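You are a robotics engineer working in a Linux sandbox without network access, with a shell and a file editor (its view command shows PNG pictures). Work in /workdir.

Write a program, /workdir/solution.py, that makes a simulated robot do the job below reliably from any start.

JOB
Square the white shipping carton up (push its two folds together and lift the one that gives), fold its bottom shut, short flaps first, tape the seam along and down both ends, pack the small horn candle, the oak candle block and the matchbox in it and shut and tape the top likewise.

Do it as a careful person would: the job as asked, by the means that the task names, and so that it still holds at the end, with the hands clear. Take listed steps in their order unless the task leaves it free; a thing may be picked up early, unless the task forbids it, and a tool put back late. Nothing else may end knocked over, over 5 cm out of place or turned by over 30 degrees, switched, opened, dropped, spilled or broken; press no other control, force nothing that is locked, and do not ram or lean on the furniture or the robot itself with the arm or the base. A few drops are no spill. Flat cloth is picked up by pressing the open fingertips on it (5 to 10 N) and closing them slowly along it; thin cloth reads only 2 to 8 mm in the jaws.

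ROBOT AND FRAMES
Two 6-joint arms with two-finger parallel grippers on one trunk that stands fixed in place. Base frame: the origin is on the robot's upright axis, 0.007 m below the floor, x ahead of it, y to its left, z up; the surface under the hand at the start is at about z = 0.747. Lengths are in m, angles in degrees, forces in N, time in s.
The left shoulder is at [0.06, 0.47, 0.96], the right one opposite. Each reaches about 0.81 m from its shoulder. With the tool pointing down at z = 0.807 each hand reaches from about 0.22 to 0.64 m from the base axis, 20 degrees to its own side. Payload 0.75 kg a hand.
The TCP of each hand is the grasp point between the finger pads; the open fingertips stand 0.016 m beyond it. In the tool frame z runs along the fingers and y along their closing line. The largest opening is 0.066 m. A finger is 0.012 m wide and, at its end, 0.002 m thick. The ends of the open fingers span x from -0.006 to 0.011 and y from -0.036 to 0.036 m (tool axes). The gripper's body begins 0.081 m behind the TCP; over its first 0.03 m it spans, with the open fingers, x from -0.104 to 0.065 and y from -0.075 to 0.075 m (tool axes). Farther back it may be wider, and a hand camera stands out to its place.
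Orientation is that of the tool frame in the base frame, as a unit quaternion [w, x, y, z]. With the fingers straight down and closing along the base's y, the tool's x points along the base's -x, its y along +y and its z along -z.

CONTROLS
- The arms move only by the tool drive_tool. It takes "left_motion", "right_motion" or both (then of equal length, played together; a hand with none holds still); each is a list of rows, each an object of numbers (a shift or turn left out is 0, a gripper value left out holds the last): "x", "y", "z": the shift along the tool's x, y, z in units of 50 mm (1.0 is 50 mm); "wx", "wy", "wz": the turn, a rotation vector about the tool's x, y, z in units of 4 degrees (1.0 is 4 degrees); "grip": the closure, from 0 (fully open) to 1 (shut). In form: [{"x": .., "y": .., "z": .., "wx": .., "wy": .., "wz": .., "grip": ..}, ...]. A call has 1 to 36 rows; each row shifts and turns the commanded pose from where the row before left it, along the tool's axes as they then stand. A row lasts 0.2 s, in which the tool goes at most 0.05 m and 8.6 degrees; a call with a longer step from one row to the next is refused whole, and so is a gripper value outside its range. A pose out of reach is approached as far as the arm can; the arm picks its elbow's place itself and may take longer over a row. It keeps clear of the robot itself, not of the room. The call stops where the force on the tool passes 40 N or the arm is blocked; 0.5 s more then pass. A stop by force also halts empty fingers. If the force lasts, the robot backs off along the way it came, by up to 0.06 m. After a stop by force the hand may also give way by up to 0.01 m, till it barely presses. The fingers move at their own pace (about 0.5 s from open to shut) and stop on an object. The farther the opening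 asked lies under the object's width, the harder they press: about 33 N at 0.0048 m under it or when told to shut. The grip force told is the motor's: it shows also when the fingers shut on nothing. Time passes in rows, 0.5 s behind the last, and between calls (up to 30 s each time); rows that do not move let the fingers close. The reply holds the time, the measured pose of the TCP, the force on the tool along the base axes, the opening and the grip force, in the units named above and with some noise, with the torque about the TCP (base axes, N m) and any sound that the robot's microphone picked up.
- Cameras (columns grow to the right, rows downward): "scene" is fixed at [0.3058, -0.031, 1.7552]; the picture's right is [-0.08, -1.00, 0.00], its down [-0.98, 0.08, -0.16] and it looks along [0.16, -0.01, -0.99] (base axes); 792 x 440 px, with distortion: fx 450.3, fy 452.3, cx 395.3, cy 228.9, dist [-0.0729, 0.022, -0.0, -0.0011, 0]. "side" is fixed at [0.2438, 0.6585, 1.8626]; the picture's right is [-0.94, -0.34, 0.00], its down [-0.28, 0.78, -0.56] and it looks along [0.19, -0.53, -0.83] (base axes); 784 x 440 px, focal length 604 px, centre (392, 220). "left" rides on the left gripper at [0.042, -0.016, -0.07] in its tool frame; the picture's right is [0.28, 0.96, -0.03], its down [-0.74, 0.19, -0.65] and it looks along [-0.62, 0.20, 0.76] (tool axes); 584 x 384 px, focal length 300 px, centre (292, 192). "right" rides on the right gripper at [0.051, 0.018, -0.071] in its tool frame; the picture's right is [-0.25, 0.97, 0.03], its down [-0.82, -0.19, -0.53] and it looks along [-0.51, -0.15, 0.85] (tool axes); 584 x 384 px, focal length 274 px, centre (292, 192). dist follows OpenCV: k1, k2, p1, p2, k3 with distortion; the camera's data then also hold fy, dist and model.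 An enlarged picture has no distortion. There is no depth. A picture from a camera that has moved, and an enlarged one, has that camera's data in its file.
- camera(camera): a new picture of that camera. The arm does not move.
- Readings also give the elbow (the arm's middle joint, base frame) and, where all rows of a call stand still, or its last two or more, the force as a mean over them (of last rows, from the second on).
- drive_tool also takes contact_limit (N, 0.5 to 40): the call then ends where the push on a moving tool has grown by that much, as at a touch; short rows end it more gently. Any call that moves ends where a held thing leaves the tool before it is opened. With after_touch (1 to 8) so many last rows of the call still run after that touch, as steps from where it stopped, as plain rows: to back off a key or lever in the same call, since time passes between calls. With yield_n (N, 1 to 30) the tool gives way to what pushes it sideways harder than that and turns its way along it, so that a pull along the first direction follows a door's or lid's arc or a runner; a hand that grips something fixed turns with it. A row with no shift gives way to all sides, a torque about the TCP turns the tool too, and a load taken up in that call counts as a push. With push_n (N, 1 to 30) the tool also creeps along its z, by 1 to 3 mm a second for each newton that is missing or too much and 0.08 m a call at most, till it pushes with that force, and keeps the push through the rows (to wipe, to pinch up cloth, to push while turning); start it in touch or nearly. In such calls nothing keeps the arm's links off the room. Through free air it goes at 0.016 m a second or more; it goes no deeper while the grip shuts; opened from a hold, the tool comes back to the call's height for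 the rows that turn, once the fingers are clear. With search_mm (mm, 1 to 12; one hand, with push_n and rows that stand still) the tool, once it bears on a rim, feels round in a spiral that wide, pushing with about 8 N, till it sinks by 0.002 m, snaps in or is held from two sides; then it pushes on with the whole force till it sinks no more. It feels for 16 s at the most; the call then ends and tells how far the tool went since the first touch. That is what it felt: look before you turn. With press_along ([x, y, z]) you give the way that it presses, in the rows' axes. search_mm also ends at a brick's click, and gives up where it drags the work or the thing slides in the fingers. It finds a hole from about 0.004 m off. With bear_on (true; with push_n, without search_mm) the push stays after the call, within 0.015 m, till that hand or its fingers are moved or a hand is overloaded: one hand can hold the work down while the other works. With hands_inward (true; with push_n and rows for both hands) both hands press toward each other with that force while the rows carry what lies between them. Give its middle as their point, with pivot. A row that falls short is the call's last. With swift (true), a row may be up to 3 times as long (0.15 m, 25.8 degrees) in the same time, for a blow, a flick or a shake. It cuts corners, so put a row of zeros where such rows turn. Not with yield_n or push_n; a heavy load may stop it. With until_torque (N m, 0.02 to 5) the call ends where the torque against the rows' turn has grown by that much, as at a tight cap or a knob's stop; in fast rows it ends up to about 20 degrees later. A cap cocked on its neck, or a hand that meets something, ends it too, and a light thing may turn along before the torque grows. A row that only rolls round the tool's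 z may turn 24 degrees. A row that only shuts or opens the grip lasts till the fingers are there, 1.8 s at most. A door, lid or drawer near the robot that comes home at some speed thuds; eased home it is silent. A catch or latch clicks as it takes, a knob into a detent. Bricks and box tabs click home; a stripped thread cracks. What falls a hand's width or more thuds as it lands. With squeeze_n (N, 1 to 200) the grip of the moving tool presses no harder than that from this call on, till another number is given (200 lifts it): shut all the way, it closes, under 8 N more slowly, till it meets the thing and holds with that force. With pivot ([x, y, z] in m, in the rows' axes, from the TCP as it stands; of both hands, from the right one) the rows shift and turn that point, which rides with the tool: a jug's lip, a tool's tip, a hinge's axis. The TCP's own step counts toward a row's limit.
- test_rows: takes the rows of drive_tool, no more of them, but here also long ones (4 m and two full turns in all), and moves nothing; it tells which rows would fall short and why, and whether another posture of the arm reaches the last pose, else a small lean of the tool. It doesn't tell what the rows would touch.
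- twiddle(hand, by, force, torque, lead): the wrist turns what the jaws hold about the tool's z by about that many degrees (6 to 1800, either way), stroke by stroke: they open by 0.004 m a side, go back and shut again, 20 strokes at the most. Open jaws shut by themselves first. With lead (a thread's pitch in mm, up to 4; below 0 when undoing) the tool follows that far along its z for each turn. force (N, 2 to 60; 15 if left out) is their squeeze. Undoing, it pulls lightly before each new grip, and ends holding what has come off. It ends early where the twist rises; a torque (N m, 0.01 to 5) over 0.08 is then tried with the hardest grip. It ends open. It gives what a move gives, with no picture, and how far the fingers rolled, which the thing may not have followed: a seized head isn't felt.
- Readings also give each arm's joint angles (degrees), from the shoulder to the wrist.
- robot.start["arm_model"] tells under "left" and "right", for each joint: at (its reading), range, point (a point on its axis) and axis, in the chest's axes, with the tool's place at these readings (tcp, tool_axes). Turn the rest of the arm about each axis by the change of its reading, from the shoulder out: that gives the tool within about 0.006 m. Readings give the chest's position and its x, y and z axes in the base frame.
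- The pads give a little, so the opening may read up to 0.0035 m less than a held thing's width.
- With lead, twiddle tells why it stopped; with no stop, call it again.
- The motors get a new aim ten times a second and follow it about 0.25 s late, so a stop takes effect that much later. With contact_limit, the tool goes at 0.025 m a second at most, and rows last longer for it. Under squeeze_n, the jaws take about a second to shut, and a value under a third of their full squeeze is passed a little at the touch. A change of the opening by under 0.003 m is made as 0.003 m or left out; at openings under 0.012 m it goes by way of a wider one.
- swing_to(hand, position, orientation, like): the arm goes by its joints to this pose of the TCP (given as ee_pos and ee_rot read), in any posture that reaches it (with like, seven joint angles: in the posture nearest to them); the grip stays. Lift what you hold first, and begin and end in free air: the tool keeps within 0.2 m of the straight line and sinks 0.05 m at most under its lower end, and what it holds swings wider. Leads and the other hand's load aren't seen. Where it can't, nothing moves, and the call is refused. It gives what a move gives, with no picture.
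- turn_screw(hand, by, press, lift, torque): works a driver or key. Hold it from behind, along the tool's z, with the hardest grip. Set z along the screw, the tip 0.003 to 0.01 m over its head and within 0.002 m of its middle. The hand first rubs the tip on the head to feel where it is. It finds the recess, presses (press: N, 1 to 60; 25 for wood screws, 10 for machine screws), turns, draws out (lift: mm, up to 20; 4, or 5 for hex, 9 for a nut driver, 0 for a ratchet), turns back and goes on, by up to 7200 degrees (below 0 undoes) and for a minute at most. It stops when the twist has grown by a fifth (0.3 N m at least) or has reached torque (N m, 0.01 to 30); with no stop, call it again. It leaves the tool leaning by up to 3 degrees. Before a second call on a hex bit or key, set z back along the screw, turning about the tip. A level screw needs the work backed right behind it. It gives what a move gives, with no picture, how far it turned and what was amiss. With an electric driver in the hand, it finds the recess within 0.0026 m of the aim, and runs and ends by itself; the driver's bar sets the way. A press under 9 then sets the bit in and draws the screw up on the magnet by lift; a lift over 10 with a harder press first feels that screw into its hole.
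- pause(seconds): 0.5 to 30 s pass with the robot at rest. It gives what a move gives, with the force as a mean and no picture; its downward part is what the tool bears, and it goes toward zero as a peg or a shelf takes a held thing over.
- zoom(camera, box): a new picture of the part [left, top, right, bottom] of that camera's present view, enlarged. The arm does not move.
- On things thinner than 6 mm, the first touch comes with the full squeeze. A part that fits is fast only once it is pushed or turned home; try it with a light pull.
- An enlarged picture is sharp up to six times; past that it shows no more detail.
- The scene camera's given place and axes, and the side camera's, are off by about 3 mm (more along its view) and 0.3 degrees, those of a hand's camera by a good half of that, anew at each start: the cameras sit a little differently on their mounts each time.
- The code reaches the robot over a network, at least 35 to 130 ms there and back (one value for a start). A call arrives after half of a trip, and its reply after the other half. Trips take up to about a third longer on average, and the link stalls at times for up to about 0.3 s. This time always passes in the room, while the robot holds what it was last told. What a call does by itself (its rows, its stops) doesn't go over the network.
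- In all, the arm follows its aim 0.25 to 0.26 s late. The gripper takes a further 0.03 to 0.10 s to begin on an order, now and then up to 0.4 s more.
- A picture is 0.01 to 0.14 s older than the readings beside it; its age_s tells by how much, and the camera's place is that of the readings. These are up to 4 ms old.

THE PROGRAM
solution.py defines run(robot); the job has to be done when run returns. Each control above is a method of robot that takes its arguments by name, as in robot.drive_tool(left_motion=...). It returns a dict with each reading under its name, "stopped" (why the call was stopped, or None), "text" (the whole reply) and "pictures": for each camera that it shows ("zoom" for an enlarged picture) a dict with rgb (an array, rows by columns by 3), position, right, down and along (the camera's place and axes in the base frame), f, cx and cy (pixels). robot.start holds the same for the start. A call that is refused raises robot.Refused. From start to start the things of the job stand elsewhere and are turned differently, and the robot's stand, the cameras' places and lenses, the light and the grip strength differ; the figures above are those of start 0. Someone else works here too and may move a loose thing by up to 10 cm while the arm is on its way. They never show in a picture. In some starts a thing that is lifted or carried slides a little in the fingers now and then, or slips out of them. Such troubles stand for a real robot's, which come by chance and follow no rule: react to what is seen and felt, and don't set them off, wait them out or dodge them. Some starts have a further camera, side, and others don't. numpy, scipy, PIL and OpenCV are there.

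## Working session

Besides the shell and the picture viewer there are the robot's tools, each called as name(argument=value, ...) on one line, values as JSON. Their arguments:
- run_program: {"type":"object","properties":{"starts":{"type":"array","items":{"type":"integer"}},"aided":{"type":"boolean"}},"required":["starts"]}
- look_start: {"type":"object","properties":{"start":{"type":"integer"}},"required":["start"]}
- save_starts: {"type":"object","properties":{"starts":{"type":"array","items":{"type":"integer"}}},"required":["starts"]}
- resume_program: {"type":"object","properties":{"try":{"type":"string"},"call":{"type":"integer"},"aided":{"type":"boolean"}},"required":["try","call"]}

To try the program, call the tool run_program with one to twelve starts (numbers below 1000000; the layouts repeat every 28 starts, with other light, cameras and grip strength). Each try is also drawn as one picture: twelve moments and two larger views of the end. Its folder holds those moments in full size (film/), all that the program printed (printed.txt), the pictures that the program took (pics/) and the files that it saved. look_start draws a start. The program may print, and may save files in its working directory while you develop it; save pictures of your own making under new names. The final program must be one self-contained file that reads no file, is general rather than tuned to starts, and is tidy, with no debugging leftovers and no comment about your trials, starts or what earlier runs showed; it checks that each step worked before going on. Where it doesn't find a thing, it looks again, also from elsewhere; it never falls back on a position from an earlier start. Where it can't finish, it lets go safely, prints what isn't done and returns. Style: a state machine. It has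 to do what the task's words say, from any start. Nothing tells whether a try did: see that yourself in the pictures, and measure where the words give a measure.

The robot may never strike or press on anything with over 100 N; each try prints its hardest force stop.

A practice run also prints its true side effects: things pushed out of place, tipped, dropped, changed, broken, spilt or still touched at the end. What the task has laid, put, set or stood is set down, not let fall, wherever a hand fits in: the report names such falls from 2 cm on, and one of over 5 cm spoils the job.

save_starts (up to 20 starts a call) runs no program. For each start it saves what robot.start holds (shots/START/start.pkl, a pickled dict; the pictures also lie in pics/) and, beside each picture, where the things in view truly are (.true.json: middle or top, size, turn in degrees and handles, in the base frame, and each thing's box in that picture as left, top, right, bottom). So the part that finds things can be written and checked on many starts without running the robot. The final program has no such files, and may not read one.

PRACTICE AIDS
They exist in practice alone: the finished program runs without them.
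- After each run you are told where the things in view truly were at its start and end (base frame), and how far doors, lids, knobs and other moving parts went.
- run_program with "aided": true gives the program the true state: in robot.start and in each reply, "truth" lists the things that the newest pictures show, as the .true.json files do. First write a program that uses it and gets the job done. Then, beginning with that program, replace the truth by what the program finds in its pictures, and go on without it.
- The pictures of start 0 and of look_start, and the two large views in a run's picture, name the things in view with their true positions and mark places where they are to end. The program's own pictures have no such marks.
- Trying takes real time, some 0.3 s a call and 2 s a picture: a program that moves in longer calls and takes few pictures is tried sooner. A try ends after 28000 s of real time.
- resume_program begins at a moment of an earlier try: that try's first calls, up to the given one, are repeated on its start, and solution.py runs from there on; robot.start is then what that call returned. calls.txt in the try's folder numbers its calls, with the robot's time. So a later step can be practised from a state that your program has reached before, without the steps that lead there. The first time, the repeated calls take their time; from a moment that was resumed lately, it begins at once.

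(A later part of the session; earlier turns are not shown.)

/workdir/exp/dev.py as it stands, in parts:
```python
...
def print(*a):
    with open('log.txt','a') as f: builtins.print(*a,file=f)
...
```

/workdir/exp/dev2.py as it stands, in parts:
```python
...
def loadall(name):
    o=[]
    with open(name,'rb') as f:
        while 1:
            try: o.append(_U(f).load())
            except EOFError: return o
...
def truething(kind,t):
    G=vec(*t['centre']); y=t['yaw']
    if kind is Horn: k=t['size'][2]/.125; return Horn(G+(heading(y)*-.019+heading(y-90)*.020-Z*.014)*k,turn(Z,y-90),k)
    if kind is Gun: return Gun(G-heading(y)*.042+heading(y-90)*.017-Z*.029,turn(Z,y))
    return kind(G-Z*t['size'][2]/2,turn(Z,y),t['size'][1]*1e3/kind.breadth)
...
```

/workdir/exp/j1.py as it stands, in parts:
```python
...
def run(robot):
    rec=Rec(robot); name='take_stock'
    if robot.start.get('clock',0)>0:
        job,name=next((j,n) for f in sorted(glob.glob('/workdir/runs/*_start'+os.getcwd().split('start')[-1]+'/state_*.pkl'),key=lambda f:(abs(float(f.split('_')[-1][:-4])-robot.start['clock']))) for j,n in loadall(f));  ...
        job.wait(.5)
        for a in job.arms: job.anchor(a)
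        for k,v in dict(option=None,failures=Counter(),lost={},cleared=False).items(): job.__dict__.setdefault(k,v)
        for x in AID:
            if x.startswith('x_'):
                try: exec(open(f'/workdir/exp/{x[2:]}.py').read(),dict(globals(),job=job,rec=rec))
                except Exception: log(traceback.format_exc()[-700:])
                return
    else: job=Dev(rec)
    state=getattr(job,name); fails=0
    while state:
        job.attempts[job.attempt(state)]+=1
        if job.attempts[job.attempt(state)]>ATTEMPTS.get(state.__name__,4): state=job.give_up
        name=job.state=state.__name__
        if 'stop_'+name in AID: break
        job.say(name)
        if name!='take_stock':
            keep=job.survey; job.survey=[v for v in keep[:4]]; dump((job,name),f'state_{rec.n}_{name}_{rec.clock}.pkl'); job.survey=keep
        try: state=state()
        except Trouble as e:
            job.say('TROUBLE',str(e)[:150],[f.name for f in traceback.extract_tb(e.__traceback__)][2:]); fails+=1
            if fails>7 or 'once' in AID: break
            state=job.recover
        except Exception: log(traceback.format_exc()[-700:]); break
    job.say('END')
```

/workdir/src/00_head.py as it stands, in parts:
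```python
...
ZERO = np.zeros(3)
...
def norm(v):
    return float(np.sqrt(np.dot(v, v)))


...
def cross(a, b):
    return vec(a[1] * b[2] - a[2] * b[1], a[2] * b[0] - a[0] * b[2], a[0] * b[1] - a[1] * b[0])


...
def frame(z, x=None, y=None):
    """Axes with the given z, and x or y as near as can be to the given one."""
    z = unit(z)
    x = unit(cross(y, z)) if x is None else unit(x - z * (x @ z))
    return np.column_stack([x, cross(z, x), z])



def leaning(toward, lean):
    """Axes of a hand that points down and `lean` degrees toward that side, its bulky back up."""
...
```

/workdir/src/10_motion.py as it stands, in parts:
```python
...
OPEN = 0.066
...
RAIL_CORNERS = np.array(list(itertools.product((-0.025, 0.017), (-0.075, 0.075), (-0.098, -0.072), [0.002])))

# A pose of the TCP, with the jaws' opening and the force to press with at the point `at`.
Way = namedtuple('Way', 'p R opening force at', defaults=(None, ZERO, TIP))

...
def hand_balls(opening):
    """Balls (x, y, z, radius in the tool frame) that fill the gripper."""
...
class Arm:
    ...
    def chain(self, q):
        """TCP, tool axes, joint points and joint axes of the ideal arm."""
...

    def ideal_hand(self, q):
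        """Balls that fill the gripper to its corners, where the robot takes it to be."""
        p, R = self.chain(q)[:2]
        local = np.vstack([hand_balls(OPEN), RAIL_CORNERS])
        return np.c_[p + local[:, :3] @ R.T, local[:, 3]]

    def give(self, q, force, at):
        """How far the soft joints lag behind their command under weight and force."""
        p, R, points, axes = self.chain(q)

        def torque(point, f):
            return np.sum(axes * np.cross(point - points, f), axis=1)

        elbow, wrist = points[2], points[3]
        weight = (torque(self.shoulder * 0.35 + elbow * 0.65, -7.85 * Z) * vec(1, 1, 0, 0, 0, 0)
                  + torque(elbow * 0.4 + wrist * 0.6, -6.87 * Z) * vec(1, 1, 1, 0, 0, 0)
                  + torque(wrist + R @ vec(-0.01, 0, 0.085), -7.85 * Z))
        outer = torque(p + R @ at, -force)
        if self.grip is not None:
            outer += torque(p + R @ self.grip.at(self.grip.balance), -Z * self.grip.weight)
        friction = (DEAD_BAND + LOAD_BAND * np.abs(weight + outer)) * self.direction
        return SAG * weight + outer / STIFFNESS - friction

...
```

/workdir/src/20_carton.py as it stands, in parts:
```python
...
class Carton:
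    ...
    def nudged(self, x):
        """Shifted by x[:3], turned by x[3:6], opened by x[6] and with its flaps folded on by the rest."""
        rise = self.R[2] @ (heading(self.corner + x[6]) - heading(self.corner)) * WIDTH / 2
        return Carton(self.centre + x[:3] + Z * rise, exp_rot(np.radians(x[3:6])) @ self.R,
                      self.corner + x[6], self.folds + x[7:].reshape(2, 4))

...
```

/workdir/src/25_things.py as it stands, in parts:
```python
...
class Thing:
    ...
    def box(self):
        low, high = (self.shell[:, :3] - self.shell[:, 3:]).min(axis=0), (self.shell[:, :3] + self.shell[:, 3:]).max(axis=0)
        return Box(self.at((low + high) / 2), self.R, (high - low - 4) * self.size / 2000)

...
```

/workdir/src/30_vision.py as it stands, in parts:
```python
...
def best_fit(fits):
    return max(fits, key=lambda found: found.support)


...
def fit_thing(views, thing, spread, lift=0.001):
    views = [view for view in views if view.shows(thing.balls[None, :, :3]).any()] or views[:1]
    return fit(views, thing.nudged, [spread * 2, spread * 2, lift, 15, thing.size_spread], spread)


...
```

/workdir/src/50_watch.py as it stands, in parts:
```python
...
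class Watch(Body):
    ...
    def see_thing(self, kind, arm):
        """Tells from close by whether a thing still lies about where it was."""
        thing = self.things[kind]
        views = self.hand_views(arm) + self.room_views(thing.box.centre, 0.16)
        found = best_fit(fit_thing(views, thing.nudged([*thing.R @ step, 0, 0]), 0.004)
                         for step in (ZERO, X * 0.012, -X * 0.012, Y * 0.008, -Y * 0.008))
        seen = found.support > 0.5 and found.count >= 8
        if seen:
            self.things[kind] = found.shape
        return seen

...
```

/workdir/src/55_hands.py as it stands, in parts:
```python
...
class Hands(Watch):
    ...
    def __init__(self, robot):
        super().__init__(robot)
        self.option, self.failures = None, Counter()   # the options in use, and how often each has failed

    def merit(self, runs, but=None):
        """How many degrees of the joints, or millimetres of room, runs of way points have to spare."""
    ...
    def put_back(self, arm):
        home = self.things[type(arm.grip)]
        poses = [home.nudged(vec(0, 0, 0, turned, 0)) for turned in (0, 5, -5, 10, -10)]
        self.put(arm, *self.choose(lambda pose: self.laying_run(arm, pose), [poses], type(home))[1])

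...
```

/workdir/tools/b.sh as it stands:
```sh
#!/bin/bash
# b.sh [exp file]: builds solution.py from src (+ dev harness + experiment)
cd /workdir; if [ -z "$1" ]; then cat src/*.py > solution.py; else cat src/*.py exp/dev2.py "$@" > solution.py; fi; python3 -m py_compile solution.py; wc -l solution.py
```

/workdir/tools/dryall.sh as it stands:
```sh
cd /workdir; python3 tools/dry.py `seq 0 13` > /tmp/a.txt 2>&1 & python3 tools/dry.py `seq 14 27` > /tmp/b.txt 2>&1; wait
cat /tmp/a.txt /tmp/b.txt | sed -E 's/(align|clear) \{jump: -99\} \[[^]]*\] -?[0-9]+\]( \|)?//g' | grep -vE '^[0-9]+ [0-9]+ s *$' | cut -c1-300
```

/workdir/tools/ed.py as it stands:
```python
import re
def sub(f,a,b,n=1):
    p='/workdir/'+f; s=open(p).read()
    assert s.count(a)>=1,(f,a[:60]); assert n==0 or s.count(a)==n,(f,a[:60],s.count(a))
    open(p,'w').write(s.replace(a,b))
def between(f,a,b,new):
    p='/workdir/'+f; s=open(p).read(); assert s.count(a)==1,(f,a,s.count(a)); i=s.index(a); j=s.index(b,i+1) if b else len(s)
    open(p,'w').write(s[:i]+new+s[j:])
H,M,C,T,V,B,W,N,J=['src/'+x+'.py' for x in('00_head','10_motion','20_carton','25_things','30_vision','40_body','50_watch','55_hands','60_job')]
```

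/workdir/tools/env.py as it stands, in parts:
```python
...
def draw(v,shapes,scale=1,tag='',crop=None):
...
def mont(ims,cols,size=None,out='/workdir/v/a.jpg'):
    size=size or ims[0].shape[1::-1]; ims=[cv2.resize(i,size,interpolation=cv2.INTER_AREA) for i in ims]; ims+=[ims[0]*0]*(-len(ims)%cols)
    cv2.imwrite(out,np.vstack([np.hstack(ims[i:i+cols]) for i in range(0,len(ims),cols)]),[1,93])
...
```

```bash
cd /workdir && cat > /tmp/e.py <<'EOF'
exec(open('/workdir/tools/ed.py').read())
between(M,"    def ideal_hand(self, q):","    def give(",'''    def ideal_hand(self, q):
        """Balls that fill the gripper to its corners and the wrist's motor, where the robot takes them to be."""
        p, R, points, axes = self.chain(q)
        local = np.vstack([hand_balls(OPEN), RAIL_CORNERS])
        motor = points[3] + WRIST_MOTOR[:, :3] @ frame(R[:, 2], y=axes[4]).T
        return np.c_[np.vstack([p + local[:, :3] @ R.T, motor]), np.r_[local[:, 3], WRIST_MOTOR[:, 3]]]

''')
sub(M,"\n# A pose of the TCP,","WRIST_MOTOR = np.array([(-0.025, y, 0.013, 0.033) for y in (-0.018, 0.018)])\n\n# A pose of the TCP,")
sub(H,"    return np.column_stack([x, cross(z, x), z])\n\n\n\n","    return np.column_stack([x, cross(z, x), z])\n\n\n")
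sub(N,"""        self.option, self.failures = None, Counter()   # the options in use, and how often each has failed
""","""        self.option, self.failures = None, Counter()   # the options in use, and how often each has failed
        self.homes = {}                                # where things are put back, by their kinds
""")
sub(N,"""        thing = self.things[kind]
        askew =""","""        thing = self.things[kind]
        if kind not in self.homes or norm(self.homes[kind].box.centre - thing.box.centre) > 0.03:
            self.homes[kind] = thing
        askew =""")
sub(N,"home = self.things[type(arm.grip)]","home = self.homes[type(arm.grip)]")
sub('exp/j1.py',"dict(option=None,","dict(homes={},option=None,")
EOF
python3 /tmp/e.py && tools/b.sh exp/j1.py && cat tools/env.py | head -40 && time bash tools/dryall.sh
```

```text
2459 solution.py
import builtins,glob,pickle,sys,time,os,json
for _f in sorted(glob.glob('/workdir/src/*.py')): exec(compile(open(_f).read(),_f,'exec'))
np.set_printoptions(precision=4,suppress=True,linewidth=200)
def draw(v,shapes,scale=1,tag='',crop=None):
    im=cv2.resize(np.ascontiguousarray(v.rgb[...,::-1]),None,fx=scale,fy=scale,interpolation=cv2.INTER_CUBIC); v.place()
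    for c in cv2.findContours(cv2.resize((v.free<.5).astype(np.uint8),im.shape[1::-1]),0,2)[0]: cv2.polylines(im,[c],1,(255,0,255),1)
    for s,col in zip(shapes,[(0,255,0),(0,255,255),(255,255,0),(0,0,255),(255,0,0)]*3):
        st=s.outline(v.eye); ok=s.visible(st,v.eye)
        for p in v.project(st[ok])[:,::2].reshape(-1,2): cv2.circle(im,tuple(((p+.5)*scale-.5).round().astype(int).tolist()),0 if scale<1.4 else 1,col,-1)
    if crop:
        c=(v.project(shapes[0].centre)+.5)*scale; im=cv2.getRectSubPix(im,(crop,crop),tuple(np.clip(c,0,3000).tolist()))
    cv2.putText(im,tag,(2,12),0,.45,(0,255,255)); return im
def mont(ims,cols,size=None,out='/workdir/v/a.jpg'):
    size=size or ims[0].shape[1::-1]; ims=[cv2.resize(i,size,interpolation=cv2.INTER_AREA) for i in ims]; ims+=[ims[0]*0]*(-len(ims)%cols)
    cv2.imwrite(out,np.vstack([np.hstack(ims[i:i+cols]) for i in range(0,len(ims),cols)]),[1,93])
exec(compile(open('/workdir/exp/dev2.py').read(),'/workdir/exp/dev2.py','exec')); log=print
LAY=pickle.load(open('/workdir/shots/lay.pkl','rb'))
def start(s): return type('R',(),dict(start=pickle.load(open(f'/workdir/shots/{s}/start.pkl','rb'))))
def rect(v,O,e1,e2,r1,r2,res,dots=True):
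    g1,g2=np.meshgrid(np.arange(r1[0],r1[1],res),np.arange(r2[0],r2[1],res)); v.place()
    im=np.ascontiguousarray(sample(v.rgb,v.project(O+g1[...,None]*e1+g2[...,None]*e2))[...,::-1])
    for a in range(int(np.ceil(r1[0]*100)),int(r1[1]*100)+1):
        for b in range(int(np.ceil(r2[0]*100)),int(r2[1]*100)+1):
            if dots: cv2.circle(im,(round((a/100-r1[0])/res),round((b/100-r2[0])/res)),3 if a==b==0 else 1 if a%5==b%5==0 else 0,(255,255,0),-1)
    return im
def survey(s,run='044'): return loadall(glob.glob(f'/workdir/runs/{run}_start{s}/survey.pkl')[0])[0]
def truth0(s):
    T={t['name']:t for t in LAY[s%28]['things']}
    if os.path.exists('/workdir/shots/more.pkl'): T=dict(pickle.load(open('/workdir/shots/more.pkl','rb')).get(s%28,{}),**T)
    return T
SURV=[('044',s) for s in (2,5,12,13,14,17,19,26)]+[('045',s) for s in (40,41,42,33)]
def offset(b,s): return level(b.carton.centre-LAY[s%28]['flat'][0]-.185*LAY[s%28]['flat'][1])
class Dev(Job): pass
def replay_survey(run):
    f=f'/workdir/runs/{run}/survey2.pkl'
    if not os.path.exists(f):
        j=loadall(sorted(glob.glob(f'/workdir/runs/{run}/state_*'),key=lambda f:int(f.split('state_')[1].split('_')[0]))[0])[0][0]
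        L=loadall(f'/workdir/runs/{run}/rec.pkl'); n=int([l for l in open(f'/workdir/runs/{run}/log.txt') if ' flat ' in l][0].split()[0])
        car=dict(j.stands,left=j.left,right=j.right); j.survey=[]
        for name,k,r in L[:n+1]:
The carton is packed, shut and taped.
The carton is packed, shut and taped.
The carton is packed, shut and taped.
The carton is packed, shut and taped.
The carton is packed, shut and taped.
The carton is packed, shut and taped.
The carton is packed, shut and taped.
The carton is packed, shut and taped.
The carton is packed, shut and taped.
The carton is packed, shut and taped.
The carton is packed, shut and taped.
The carton is packed, shut and taped.
The carton is packed, shut and taped.
The carton is packed, shut and taped.
The carton is packed, shut and taped.
The carton is packed, shut and taped.
The carton is packed, shut and taped.
The carton is packed, shut and taped.
The carton is packed, shut and taped.
The carton is packed, shut and taped.
The carton is packed, shut and taped.
The carton is packed, shut and taped.
The carton is packed, shut and taped.
The carton is packed, shut and taped.
The carton is packed, shut and taped.
The carton is packed, shut and taped.
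The carton is packed, shut and taped.
The carton is packed, shut and taped.
real	1m17.178s
user	2m31.823s
sys	0m0.352s
```

```bash
cd /workdir && sed -i "s/| cut -c1-300/| grep -v 'is packed' | cut -c1-300/" tools/dryall.sh && cat > /tmp/a.py <<'EOF'
exec(open('/workdir/tools/env.py').read())
ims=[]
for s in (148,140,146,149):
  L=[l for l in loadall(f'/workdir/runs/058_start{s}/things.pkl') if l[0].__name__=='Gun']
  for i,(kind,views,g,f,t,off) in enumerate(L[:4]):
    r=[]
    for vs in (views,views[:1],views[1:2],views[2:]):
        if not vs: continue
        found=best_fit(fit_thing(vs,g.nudged([*g.R@step,0,0]),0.004) for step in (ZERO,X*.012,-X*.012,Y*.008,-Y*.008))
        r.append(f'{found.support:.2f}/{found.count} {np.round((found.shape.centre-truething(Gun,t).centre-off)*1e3).astype(int) if t else ""}')
    print(s,i,r)
    if s==148 and i<2: ims+=[draw(v,[g]) for v in views[:2]]
mont(ims,2,(584,384))
EOF
python3 /tmp/a.py
```

```text
148 0 ['0.41/93 [3 2 1]', '0.82/23 [5 2 1]', '0.09/48 [ 6 -7  1]', '0.77/22 [3 2 1]']
148 1 ['0.41/93 [3 2 1]', '0.81/23 [ 1 -1  2]', '0.09/48 [ 2 -7  1]', '0.78/22 [3 2 1]']
148 2 ['0.41/93 [2 1 1]', '0.81/23 [4 2 1]', '0.10/48 [ 2 -2  1]', '0.78/22 [4 1 0]']
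148 3 ['0.45/75 [4 1 1]', '0.82/25 [12  9 -1]', '0.11/35 [-1 -7  0]', '0.88/16 [3 2 1]']
140 0 ['0.70/83 [-1 -1  1]', '0.74/21 [ 3 -4 -1]', '0.81/28 [ 1 -1  0]', '0.73/36 [-2 -1  0]']
140 1 ['0.71/74 [-1 -1  1]', '0.74/22 [-3  1  1]', '0.77/24 [1 0 1]', '0.81/28 [0 1 1]']
140 2 ['0.73/83 [ 0 -1  1]', '0.75/19 [ 1 -2  0]', '0.81/28 [1 0 1]', '0.77/36 [ 0 -1  1]']
140 3 ['0.72/75 [ 0 -1  1]', '0.74/21 [-3  2  1]', '0.79/24 [2 0 1]', '0.86/28 [1 2 1]']
146 0 ['0.67/116 [1 3 2]', '0.80/24 [-1  0  2]', '0.72/43 [2 2 1]', '0.70/47 [0 1 1]']
146 1 ['0.69/105 [1 2 2]', '0.80/23 [1 1 1]', '0.76/38 [-1  4  2]', '0.75/43 [0 2 2]']
146 2 ['0.73/117 [1 2 2]', '0.83/24 [2 3 1]', '0.75/45 [1 3 1]', '0.69/48 [1 1 1]']
146 3 ['0.70/105 [-1  3  1]', '0.80/24 [0 1 1]', '0.77/38 [-1  3  1]', '0.76/43 [-1  2  1]']
149 0 ['0.55/121 [ 2 -2  0]', '0.81/26 [ 2 -1  1]', '0.26/48 [ 7 -7  0]', '0.72/47 [ 2 -3  0]']
149 1 ['0.60/111 [ 2 -2  0]', '0.91/25 [ 2 -3  1]', '0.27/44 [ 5 -7  0]', '0.80/42 [ 2 -2  1]']
149 2 ['0.78/105 [ 2 -1  1]', '0.93/26 [ 3 -2  0]', '0.73/48 [3 3 1]', '0.80/31 [ 2 -2  0]']
149 3 ['0.82/96 [ 2 -2  0]', '0.90/27 [ 6 -5 -1]', '0.79/42 [1 1 1]', '0.86/29 [ 1 -1  1]']
```

View /workdir/v/a.jpg

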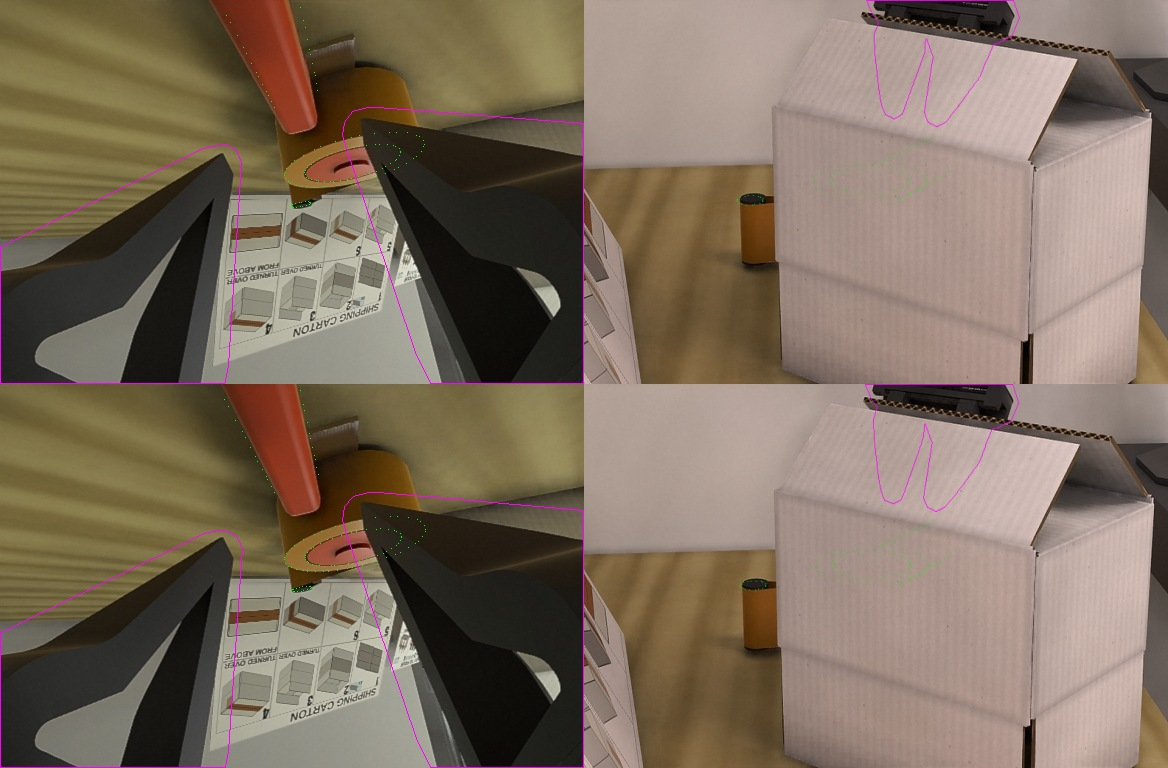

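```bash
cd /workdir && cat src/30_vision.py
```

```text
# ---------------------------------------------------------------- seeing

# Turns log RGB into brightness and two colour channels. Colour counts more, as shadows leave it alone.
CONTRAST = np.array([[1 / 3, 1 / 3, 1 / 3], [1.3, -1.3, 0], [0.6, 0.6, -1.2]], np.float32)
LOGARITHM = np.log(np.arange(256, dtype=np.float32) + 14)


def sample(image, pixels, outside=0):
    flat = pixels.reshape(-1, pixels.shape[-2], 2).astype(np.float32)
    values = cv2.remap(image, flat, None, cv2.INTER_LINEAR, borderValue=outside)
    return values.reshape(pixels.shape[:-1] + image.shape[2:])


class Stand:
    """How a fixed camera truly sits."""

    def __init__(self):
        self.error = np.zeros(6)


class View:
    """A picture, with its camera's place and the parts that the arms hide."""

    def __init__(self, picture, carrier, arms):
        self.carrier = carrier
        self.rgb = np.ascontiguousarray(picture['rgb'], np.uint8)
        self.focal = vec(picture['f'], picture.get('fy', picture['f']))
        self.middle = vec(picture['cx'], picture['cy']) - 0.5
        self.distortion = picture.get('dist')
        position = vec(*picture['position'])
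        axes = frame(vec(*picture['along']), x=vec(*picture['right']))
        if isinstance(carrier, Arm):
            p, R = carrier.read_pose
            position, axes, self.q = R.T @ (position - p), R.T @ axes, carrier.read
        self.mount = position, axes
        self.postures = [(arm, arm.read, arm.width) for arm in arms]
        self.place()
        self.mask()

    def place(self):
        position, axes = self.mount
        if isinstance(self.carrier, Arm):
            p, R = self.carrier.true_pose(self.q)
            self.eye, self.axes = p + R @ (position + self.carrier.eye_error), R @ axes
        else:
            self.eye, self.axes = position + self.carrier.error[:3], exp_rot(self.carrier.error[3:]) @ axes
        return self.eye

    def project(self, points):
        local = (points - self.eye) @ self.axes
        flat = local[..., :2] / np.maximum(local[..., 2:], 1e-3)
        if self.distortion is not None:
            k1, k2, p1, p2 = self.distortion[:4]
            square = np.minimum(np.sum(flat ** 2, axis=-1, keepdims=True), 2)
            flat = (flat * (1 + k1 * square + k2 * square ** 2 + 2 * (flat @ [p2, p1])[..., None])
                    + square * [p2, p1])
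        return np.clip(flat * self.focal + self.middle, -2e4, 2e4)

    def mask(self):
        hidden = np.zeros(self.rgb.shape[:2], np.uint8)
        rim = np.array([d for d in itertools.product((-1, 0, 1), repeat=3) if any(d)], float)
        rim /= np.linalg.norm(rim, axis=1)[:, None]
        for arm, q, width in self.postures:
            balls = arm.balls(q, width)
            own = arm is self.carrier
            for part in FINGER_PARTS if own else FINGER_PARTS + ARM_PARTS:
                points = balls[part, None, :3] + rim * (balls[part, None, 3:] + (0.003 if own else 0.008))
                points = points[(points - self.eye) @ self.axes[:, 2] > 0.01]
                if len(points):
                    cv2.fillConvexPoly(hidden, cv2.convexHull(self.project(points).astype(np.int32)), 1)
        self.free = 1 - hidden.astype(np.float32)

    def shows(self, points):
        return sample(self.free, self.project(points)) > 0.99

    @lru_cache(maxsize=28)
    def blurred(self, sigma):
        return cv2.GaussianBlur(cv2.transform(cv2.LUT(self.rgb, LOGARITHM), CONTRAST), (0, 0), sigma)

    def edges(self, shape, spread):
        """Looks for each visible stroke of a shape's outline, about `spread` metres to either side.

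        Gives the strokes' indices, their normals, where their middles are seen and how clearly.
        """
        strokes = shape.outline(self.eye)
        pixels = self.project(strokes)
        chord = pixels[:, -1] - pixels[:, 0]
        length = np.linalg.norm(chord, axis=1)
        index = np.flatnonzero(shape.visible(strokes, self.eye) & self.shows(strokes).all(axis=1) & (length > 3))
        if not len(index):
            return index, np.zeros((0, 2)), np.zeros((0, 2)), np.zeros(0)
        pixels, normal = pixels[index], (chord[:, ::-1] * [1, -1])[index] / length[index, None]
        width = max(1.0, spread * self.focal[0] / norm(strokes[index].mean(axis=(0, 1)) - self.eye))
        blur = float(np.clip(2 ** np.round(np.log2(width / 5)), 0.7, 4))
        steps = np.arange(-np.ceil(4 * width / blur) - 4, np.ceil(4 * width / blur) + 5) * blur / 2
        grid = pixels[:, :, None] + steps[:, None] * normal[:, None, None]
        profile = sample(self.blurred(blur), grid).mean(axis=1)
        free = sample(self.free, grid).min(axis=1) > 0.99
        change = profile[:, 6:] - profile[:, :-6]
        ink = np.broadcast_to(shape.ink, (len(strokes), 3))[index, None]
        size = np.linalg.norm(change, axis=2) * np.where(np.sum(change * ink, axis=2) < 0, 0.3, 1)
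        before, here, after = size[:, :-2], size[:, 1:-1], size[:, 2:]
        peak = (here >= before) & (here > after) & free[:, :-8] & free[:, 8:]
        strength = peak * here ** 2 / (here ** 2 + 0.12 ** 2)
        offset = steps[4:-4] + blur / 4 * (after - before) / np.maximum(2 * here - before - after, 1e-6) * peak
        best = np.arange(len(index)), np.argmax(strength * np.exp(-0.5 * (offset / width) ** 2), axis=1)
        return index, normal, pixels.mean(axis=1) + offset[best][:, None] * normal, strength[best]


Fit = namedtuple('Fit', 'shape support count error')


def fit(views, build, sigma, spread):
    """Moves the shape build(x) onto the edges in the views; x has the prior spread `sigma`.

    Gives the shape, the share of its visible outline that is borne out, how many strokes
    that outline has, and how unsure x remains.
    """
    sigma = np.array(sigma, float)
    x = np.zeros(len(sigma))

    def misfit(values):
        shape = build(values * sigma)
        return np.concatenate([
            np.sum((view.project(shape.outline(view.place())[index]).mean(axis=1) - seen) * normal, axis=1)
            for view, (index, normal, seen, _) in zip(views, found)])

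    for reach in np.r_[np.geomspace(spread, 0.001, int(2.5 * np.log(spread / 0.001)) + 2), 0.001]:
        shape = build(x * sigma)
        scales = [view.focal[0] / norm(view.place() - shape.centre) for view in views]
        found = [view.edges(shape, reach) for view in views]
        strength = np.concatenate([f[3] for f in found])
        noise = np.concatenate([np.full(len(f[0]), np.hypot(0.4, 0.4 * reach * s)) for f, s in zip(found, scales)])
        residual = misfit(x) / noise
        jacobian = np.column_stack([(misfit(x + d * 0.01) / noise - residual) / 0.01 for d in np.eye(len(x))])
        step = np.zeros(len(x))
        for _ in range(6):
            weighted = jacobian.T * strength / (1 + (residual + jacobian @ step) ** 2) / 2
            information = weighted @ jacobian + np.eye(len(x))
            step = -np.linalg.solve(information, weighted @ residual + x)
        x = x + step
    support = np.sum(strength / (1 + (residual + jacobian @ step) ** 4 / 30)) / max(len(strength), 1)
    return Fit(build(x * sigma), support, len(strength), np.sqrt(np.diag(np.linalg.inv(information))) * sigma)


def best_fit(fits):
    return max(fits, key=lambda found: found.support)


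def calibrate(views, carton):
    """Finds the arms' and the cameras' errors from their views of the flat carton."""
    carriers = list(dict.fromkeys(view.carrier for view in views))
    priors = [ARM_ERRORS if isinstance(c, Arm) else np.repeat([0.004, 0.006], 3) for c in carriers]
    sigma = [vec(0.03, 0.03, 0.015, 6, 0.3)] + priors

    def build(x):
        place, *errors = np.split(x, np.cumsum([len(s) for s in sigma])[:-1])
        for carrier, error in zip(carriers, errors):
            carrier.error = error
        return Carton.lying(carton.centre + place[:3], bearing(carton.R[:, 0]) + place[3], carton.corner + place[4])

    return fit(views, build, np.concatenate(sigma), 0.03)


def fit_carton(views, carton, spread, loose=1.0, aloft=False):
    """Fits the carton's pose; `loose` tells how far its walls and flaps may have swung."""
    folds = np.full((2, 4), 3.0)
    folds[carton.upper] = 10
    folds[carton.folds.min(axis=1) > 80] = 0.3
    rocking = vec(0.002, 1.5, 1.5) * (4 if aloft else 1)
    return fit(views, carton.nudged, np.r_[spread * 2, spread * 2, rocking, 8, 6 * loose, folds.ravel() * loose], spread)


def refold(views, found):
    """Tries whether the upper flaps of a standing carton fit better at quite other angles."""
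    if abs(found.shape.R[2, 2]) > 0.9 and not found.shape.shut:
        for walls, angle in itertools.product([LONG, SHORT, *zip(LONG + SHORT)], (-8, 45, 88)):
            if all(abs(angle - found.shape.flap(wall).angle) > 22 for wall in walls):
                other = fit_carton(views, found.shape.folded(walls, angle), 0.012)
                if other.support > found.support + 0.025:
                    found = other
    return found


def tape_gaps(views, middle, along, across):
    """The share of the line middle +- along, on a face of the carton, that the views show to be bare of tape."""
    grid = middle + np.linspace(-1, 1, 21)[:, None, None] * along + np.linspace(-0.06, 0.06, 25)[:, None] * across
    votes = np.zeros(len(grid))
    for view in views:
        if unit(view.place() - middle) @ cross(unit(along), across) > 0.3:
            warmth = sample(view.blurred(0.7), view.project(grid)) @ [0, 1, 1]
            taped = np.mean(warmth[:, 9:16] > np.percentile(warmth, 30) + 0.3, axis=1) > 0.6
            votes += view.shows(grid[:, 6:19]).all(axis=1) * np.where(taped, 1, -1)
    return np.mean(votes < 0)


# A plan of the table, in which things are searched for.
CELL = 0.003
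PLAN = np.stack(np.meshgrid(np.arange(0.14, 0.8, CELL), np.arange(-0.85, 0.9, CELL), 0, indexing='ij'), -1)[:, :, 0]


def cells(points):
    """The columns and rows of points in the plan."""
    return ((points - PLAN[0, 0]) / CELL)[..., 1::-1]


def disc(radius):
    return cv2.getStructuringElement(cv2.MORPH_ELLIPSE, (2 * round(radius / CELL) + 1,) * 2)


def plan_pictures(views, height, blur=0.7):
    """What each view shows of a level plane, and where it shows it."""
    for view in views:
        pixels = view.project(PLAN + Z * height)
        yield sample(view.blurred(blur), pixels), (sample(view.free, pixels) > 0.99).astype(np.float32)


def peaks(scores, yaws, symmetry, apart):
    """The spots of the plan and the yaws with the best scores, each somewhat apart from those before."""
    while True:
        best, *spot = np.unravel_index(scores.argmax(), scores.shape)
        centre = PLAN[tuple(spot)]
        yield centre, yaws[best]
        distance = np.linalg.norm(PLAN - centre, axis=2)
        scores[:, distance < 0.04] *= 0.9
        scores[(np.abs(wrap(yaws - yaws[best], symmetry)) < apart)[:, None, None] & (distance < 0.015)] = 0


def paleness(views, height):
    """How much paler than the wood a level plane looks, from -1 to 0.4."""
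    total, weight = np.zeros(PLAN.shape[:2], np.float32), 0.3
    for colours, shown in plan_pictures(views, height):
        tint = np.abs(colours @ [0, 1, 1])
        if shown.sum() > 2000:
            total += shown * np.clip(1.6 - 3 * tint / max(0.5, np.percentile(tint[shown > 0], 85)), -1, 0.4)
            weight = weight + shown
    return total / weight


def carton_places(views, carton, table):
    """The carton slid to where it best fills a pale patch, the likeliest places first."""
    heights = np.linspace(carton.faces[0][PANEL_OF < 4, :, 2].max(), table + 0.008, 1 if carton.shut else 3)
    pale = np.min([paleness(views, height) for height in heights], axis=0)
    points = np.vstack([carton.flap(1).hinge, carton.flap(3).hinge, *carton.faces[0]]) - carton.centre
    yaws, scores = np.arange(0, 360, 5), []
    for yaw in yaws:
        spots = ((points @ turn(Z, -yaw))[:, 1::-1] / CELL + 95.5).astype(np.int32)
        inside = cv2.fillConvexPoly(np.zeros((191, 191), np.uint8), cv2.convexHull(spots), 1)
        if carton.shut:
            cv2.line(inside, *spots[:2].tolist(), 0, round(TAPE_WIDTH / CELL))
        around = cv2.dilate(inside, disc(0.04)) - inside
        scores.append(cv2.filter2D(pale, -1, inside / inside.sum() - 0.5 * around / around.sum()))
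    reachable = (PLAN[..., 0] > 0.28) & (PLAN[..., 0] < 0.6) & (np.abs(PLAN[..., 1]) < 0.4)
    for centre, yaw in peaks(np.array(scores) * reachable, yaws, 360, 16):
        yield carton.moved(turn(Z, yaw), carton.centre, centre - level(carton.centre))


def find_flat(views, table):
    """The two ways round in which the flat carton may lie."""
    flat = next(carton_places(views, Carton.lying(Z * (table + FLAT_HEIGHT), 0, FLAT_CORNER), table))
    return [flat, flat.moved(turn(Z, 180), flat.centre)]


def fit_thing(views, thing, spread, lift=0.001):
    views = [view for view in views if view.shows(thing.balls[None, :, :3]).any()] or views[:1]
    return fit(views, thing.nudged, [spread * 2, spread * 2, lift, 15, thing.size_spread], spread)


def refit(views, thing):
    """The best of the fits from the thing's pose and from those that look much like it."""
    return best_fit(fit_thing(views, thing.nudged([*thing.R[:, 0] * slide, turned, 0]), 0.004) for slide, turned in thing.look_alikes)


def match_scores(views, strokes, ink, table, yaws):
    """How well level strokes match the views at each yaw and each spot of the plan."""
    total, weight = 0, 1.0
    for colours, shown in plan_pictures(views, table + strokes[..., 2].mean()):
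        inked = cv2.morphologyEx(colours @ ink.astype(np.float32), cv2.MORPH_CLOSE, disc(0.006))
        slope = np.stack(np.gradient(cv2.GaussianBlur(inked, (0, 0), 0.9)))
        shown = cv2.erode(shown, disc(0.009))
        total = total + slope * shown / (np.hypot(*slope) + 0.06)
        weight = weight + shown
    slopes = total / weight
    inward = np.cross(Z, strokes[:, -1] - strokes[:, 0])
    inward = np.repeat(inward / np.linalg.norm(inward, axis=1)[:, None], 5, axis=0)
    half = int(np.linalg.norm(strokes, axis=2).max() / CELL) + 2
    scores = []
    for yaw in yaws:
        Q = turn(Z, yaw)
        stencil = np.zeros((2 * half + 1, 2 * half + 1, 2), np.float32)
        spots = np.round(strokes.reshape(-1, 3) @ Q.T / CELL).astype(int) + half
        np.add.at(stencil, (spots[:, 0], spots[:, 1]), (inward @ Q.T)[:, :2] / len(inward))
        scores.append(sum(cv2.filter2D(slopes[k], -1, stencil[..., k]) for k in (0, 1)))
    return np.array(scores, np.float32)


def blot_scores(views, balls, table, region, yaws):
    """How well a round body matches what is darker and redder than the wood, at each yaw and spot of the plan."""
    shades = [np.zeros(region.shape, np.float32)]
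    for colours, shown in plan_pictures(views, table + balls[:, 2].mean()):
        if shown[region].sum() > 1000:
            brown = colours @ BROWN.astype(np.float32)
            shades.append(np.where(shown > 0, brown - np.median(brown[region & (shown > 0)]), np.float32(9)))
    shades = np.sort(shades, axis=0)
    shade = np.take_along_axis(shades, np.sum(shades < 9, axis=0)[None] // 2, axis=0)[0].clip(0, 0.4) * region
    offsets = np.stack(np.mgrid[-42:43, -42:43], -1).reshape(-1, 2) * CELL
    spine = CubicSpline(np.linspace(0, 1, len(balls)), balls)(np.linspace(0.1, 1, 30))
    scores = []
    for yaw in yaws:
        beyond = (cdist(offsets @ turn(Z, yaw)[:2, :2], spine[:, :2]) - spine[:, 3]).min(axis=1).reshape(85, 85)
        inside, around = beyond < 0, (beyond > 0.003) & (beyond < 0.02)
        scores.append(cv2.filter2D(shade, -1, inside / inside.sum() - around / around.sum()))
    return np.array(scores)


def search(views, kind, table, region):
    """The best fit of a thing of this kind within a region of the plan."""
    model = kind(ZERO, np.eye(3))
    yaws = np.arange(0, kind.symmetry, 9)
    if kind is Horn:
        scores = blot_scores(views, model.balls, table, region, yaws)
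    else:
        parts = model.parts(Z * 9000)
        scores = sum(match_scores(views, strokes / 1000, ink, table, yaws) for strokes, ink in parts if ink is parts[0][1])
    found = []
    for centre, yaw in itertools.islice(peaks(scores * region, yaws, kind.symmetry, 46), 60):
        rough = fit_thing(views, kind(centre + Z * table, turn(Z, yaw)), 0.006)
        found.append(refit(views, rough.shape) if rough.support > 0.3 else rough)
        if found[-1].support > kind.sure:
            break
    return best_fit(found)


def plan_tints(views, height, wood, share):
    """How the colour of a level plane differs from the table's, which is seen in the region `wood`.

    Of the views of each spot, that one counts which has this share of them nearer to the table's colour.
    """
    pictures = list(zip(views, plan_pictures(views, height)))
    tints = []
    for view, (colours, shown) in pictures:
        samples = np.vstack([c[(s > 0) & wood] for v, (c, s) in pictures if v.carrier is view.carrier])
        if len(samples) > 200:
            tints.append(np.where(shown[..., None] > 0, colours[..., 1:] - np.median(samples[:, 1:], axis=0), 9))
    tints = np.array(tints)
    order = np.argsort(np.linalg.norm(tints, axis=3), axis=0)
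    pick = np.take_along_axis(order, (np.sum(tints[..., 0] < 9, axis=0)[None] * share).astype(int), axis=0)
    return cv2.medianBlur(np.take_along_axis(tints, pick[..., None], axis=0)[0].astype(np.float32), 3)


def outlines(region, smallest):
    """The outlines of those patches of a region that a disc of this radius fits into."""
    opened = cv2.morphologyEx(region.astype(np.uint8), cv2.MORPH_OPEN, disc(smallest))
    return cv2.findContours(opened, cv2.RETR_EXTERNAL, cv2.CHAIN_APPROX_SIMPLE)[0]


class Ground:
    """Where the table is bare, or will be once the loose things are gone, where it is plain, and where shirts lie."""

    def __init__(self, views, table, flat):
        beside = box_distance(PLAN.reshape(-1, 3) + Z * table, flat.boxes).reshape(PLAN.shape[:2])
        wood = (beside > 0.015) & (beside < 0.085)
        tint = plan_tints(views, table, wood, 0.34)
        self.plain = (cv2.morphologyEx(tint, cv2.MORPH_GRADIENT, disc(0.075)).max(axis=2) < 0.3) & (tint[..., 0] < 9)
        self.bare, cloth = np.zeros((2, *wood.shape), np.uint8)
        patches = outlines((np.linalg.norm(tint, axis=2) < 0.3) | (beside < 0.008), 0.006)
        cv2.drawContours(self.bare, [max(patches, key=cv2.contourArea)], 0, 1, cv2.FILLED)
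        blue = plan_tints(views, table + 0.04, wood, 0.5) @ [0.3, -1]
        for patch in outlines(blue > 0.75 * np.percentile(blue, 99), 0.006):
            if cv2.contourArea(patch) * CELL ** 2 > 0.004:
                cv2.fillConvexPoly(cloth, cv2.convexHull(patch), 1)
        self.bare[cloth > 0] = 0
        heaps = PLAN[::5, ::5][cv2.erode(cloth, disc(0.006))[::5, ::5] > 0] + Z * (table + 0.025)
        self.heaps = np.c_[heaps, np.full(len(heaps), 0.02)]
        self.room = None
        self.add([])

    def add(self, things):
        """Counts the places of these loose things as bare."""
        for thing in things:
            for ball in thing.balls:
                cv2.circle(self.bare, cells(ball[:3]).astype(int).tolist(), int((ball[3] + 0.012) / CELL), 1, cv2.FILLED)
        inside, outside = (cv2.distanceTransform(part, cv2.DIST_L2, 5) for part in (self.bare, 1 - self.bare))
        self.room = (inside - outside) * CELL

    def margin(self, points):
        """How far the points lie inside the bare part."""
        return sample(self.room, cells(points)[None], -0.1)[0]
```

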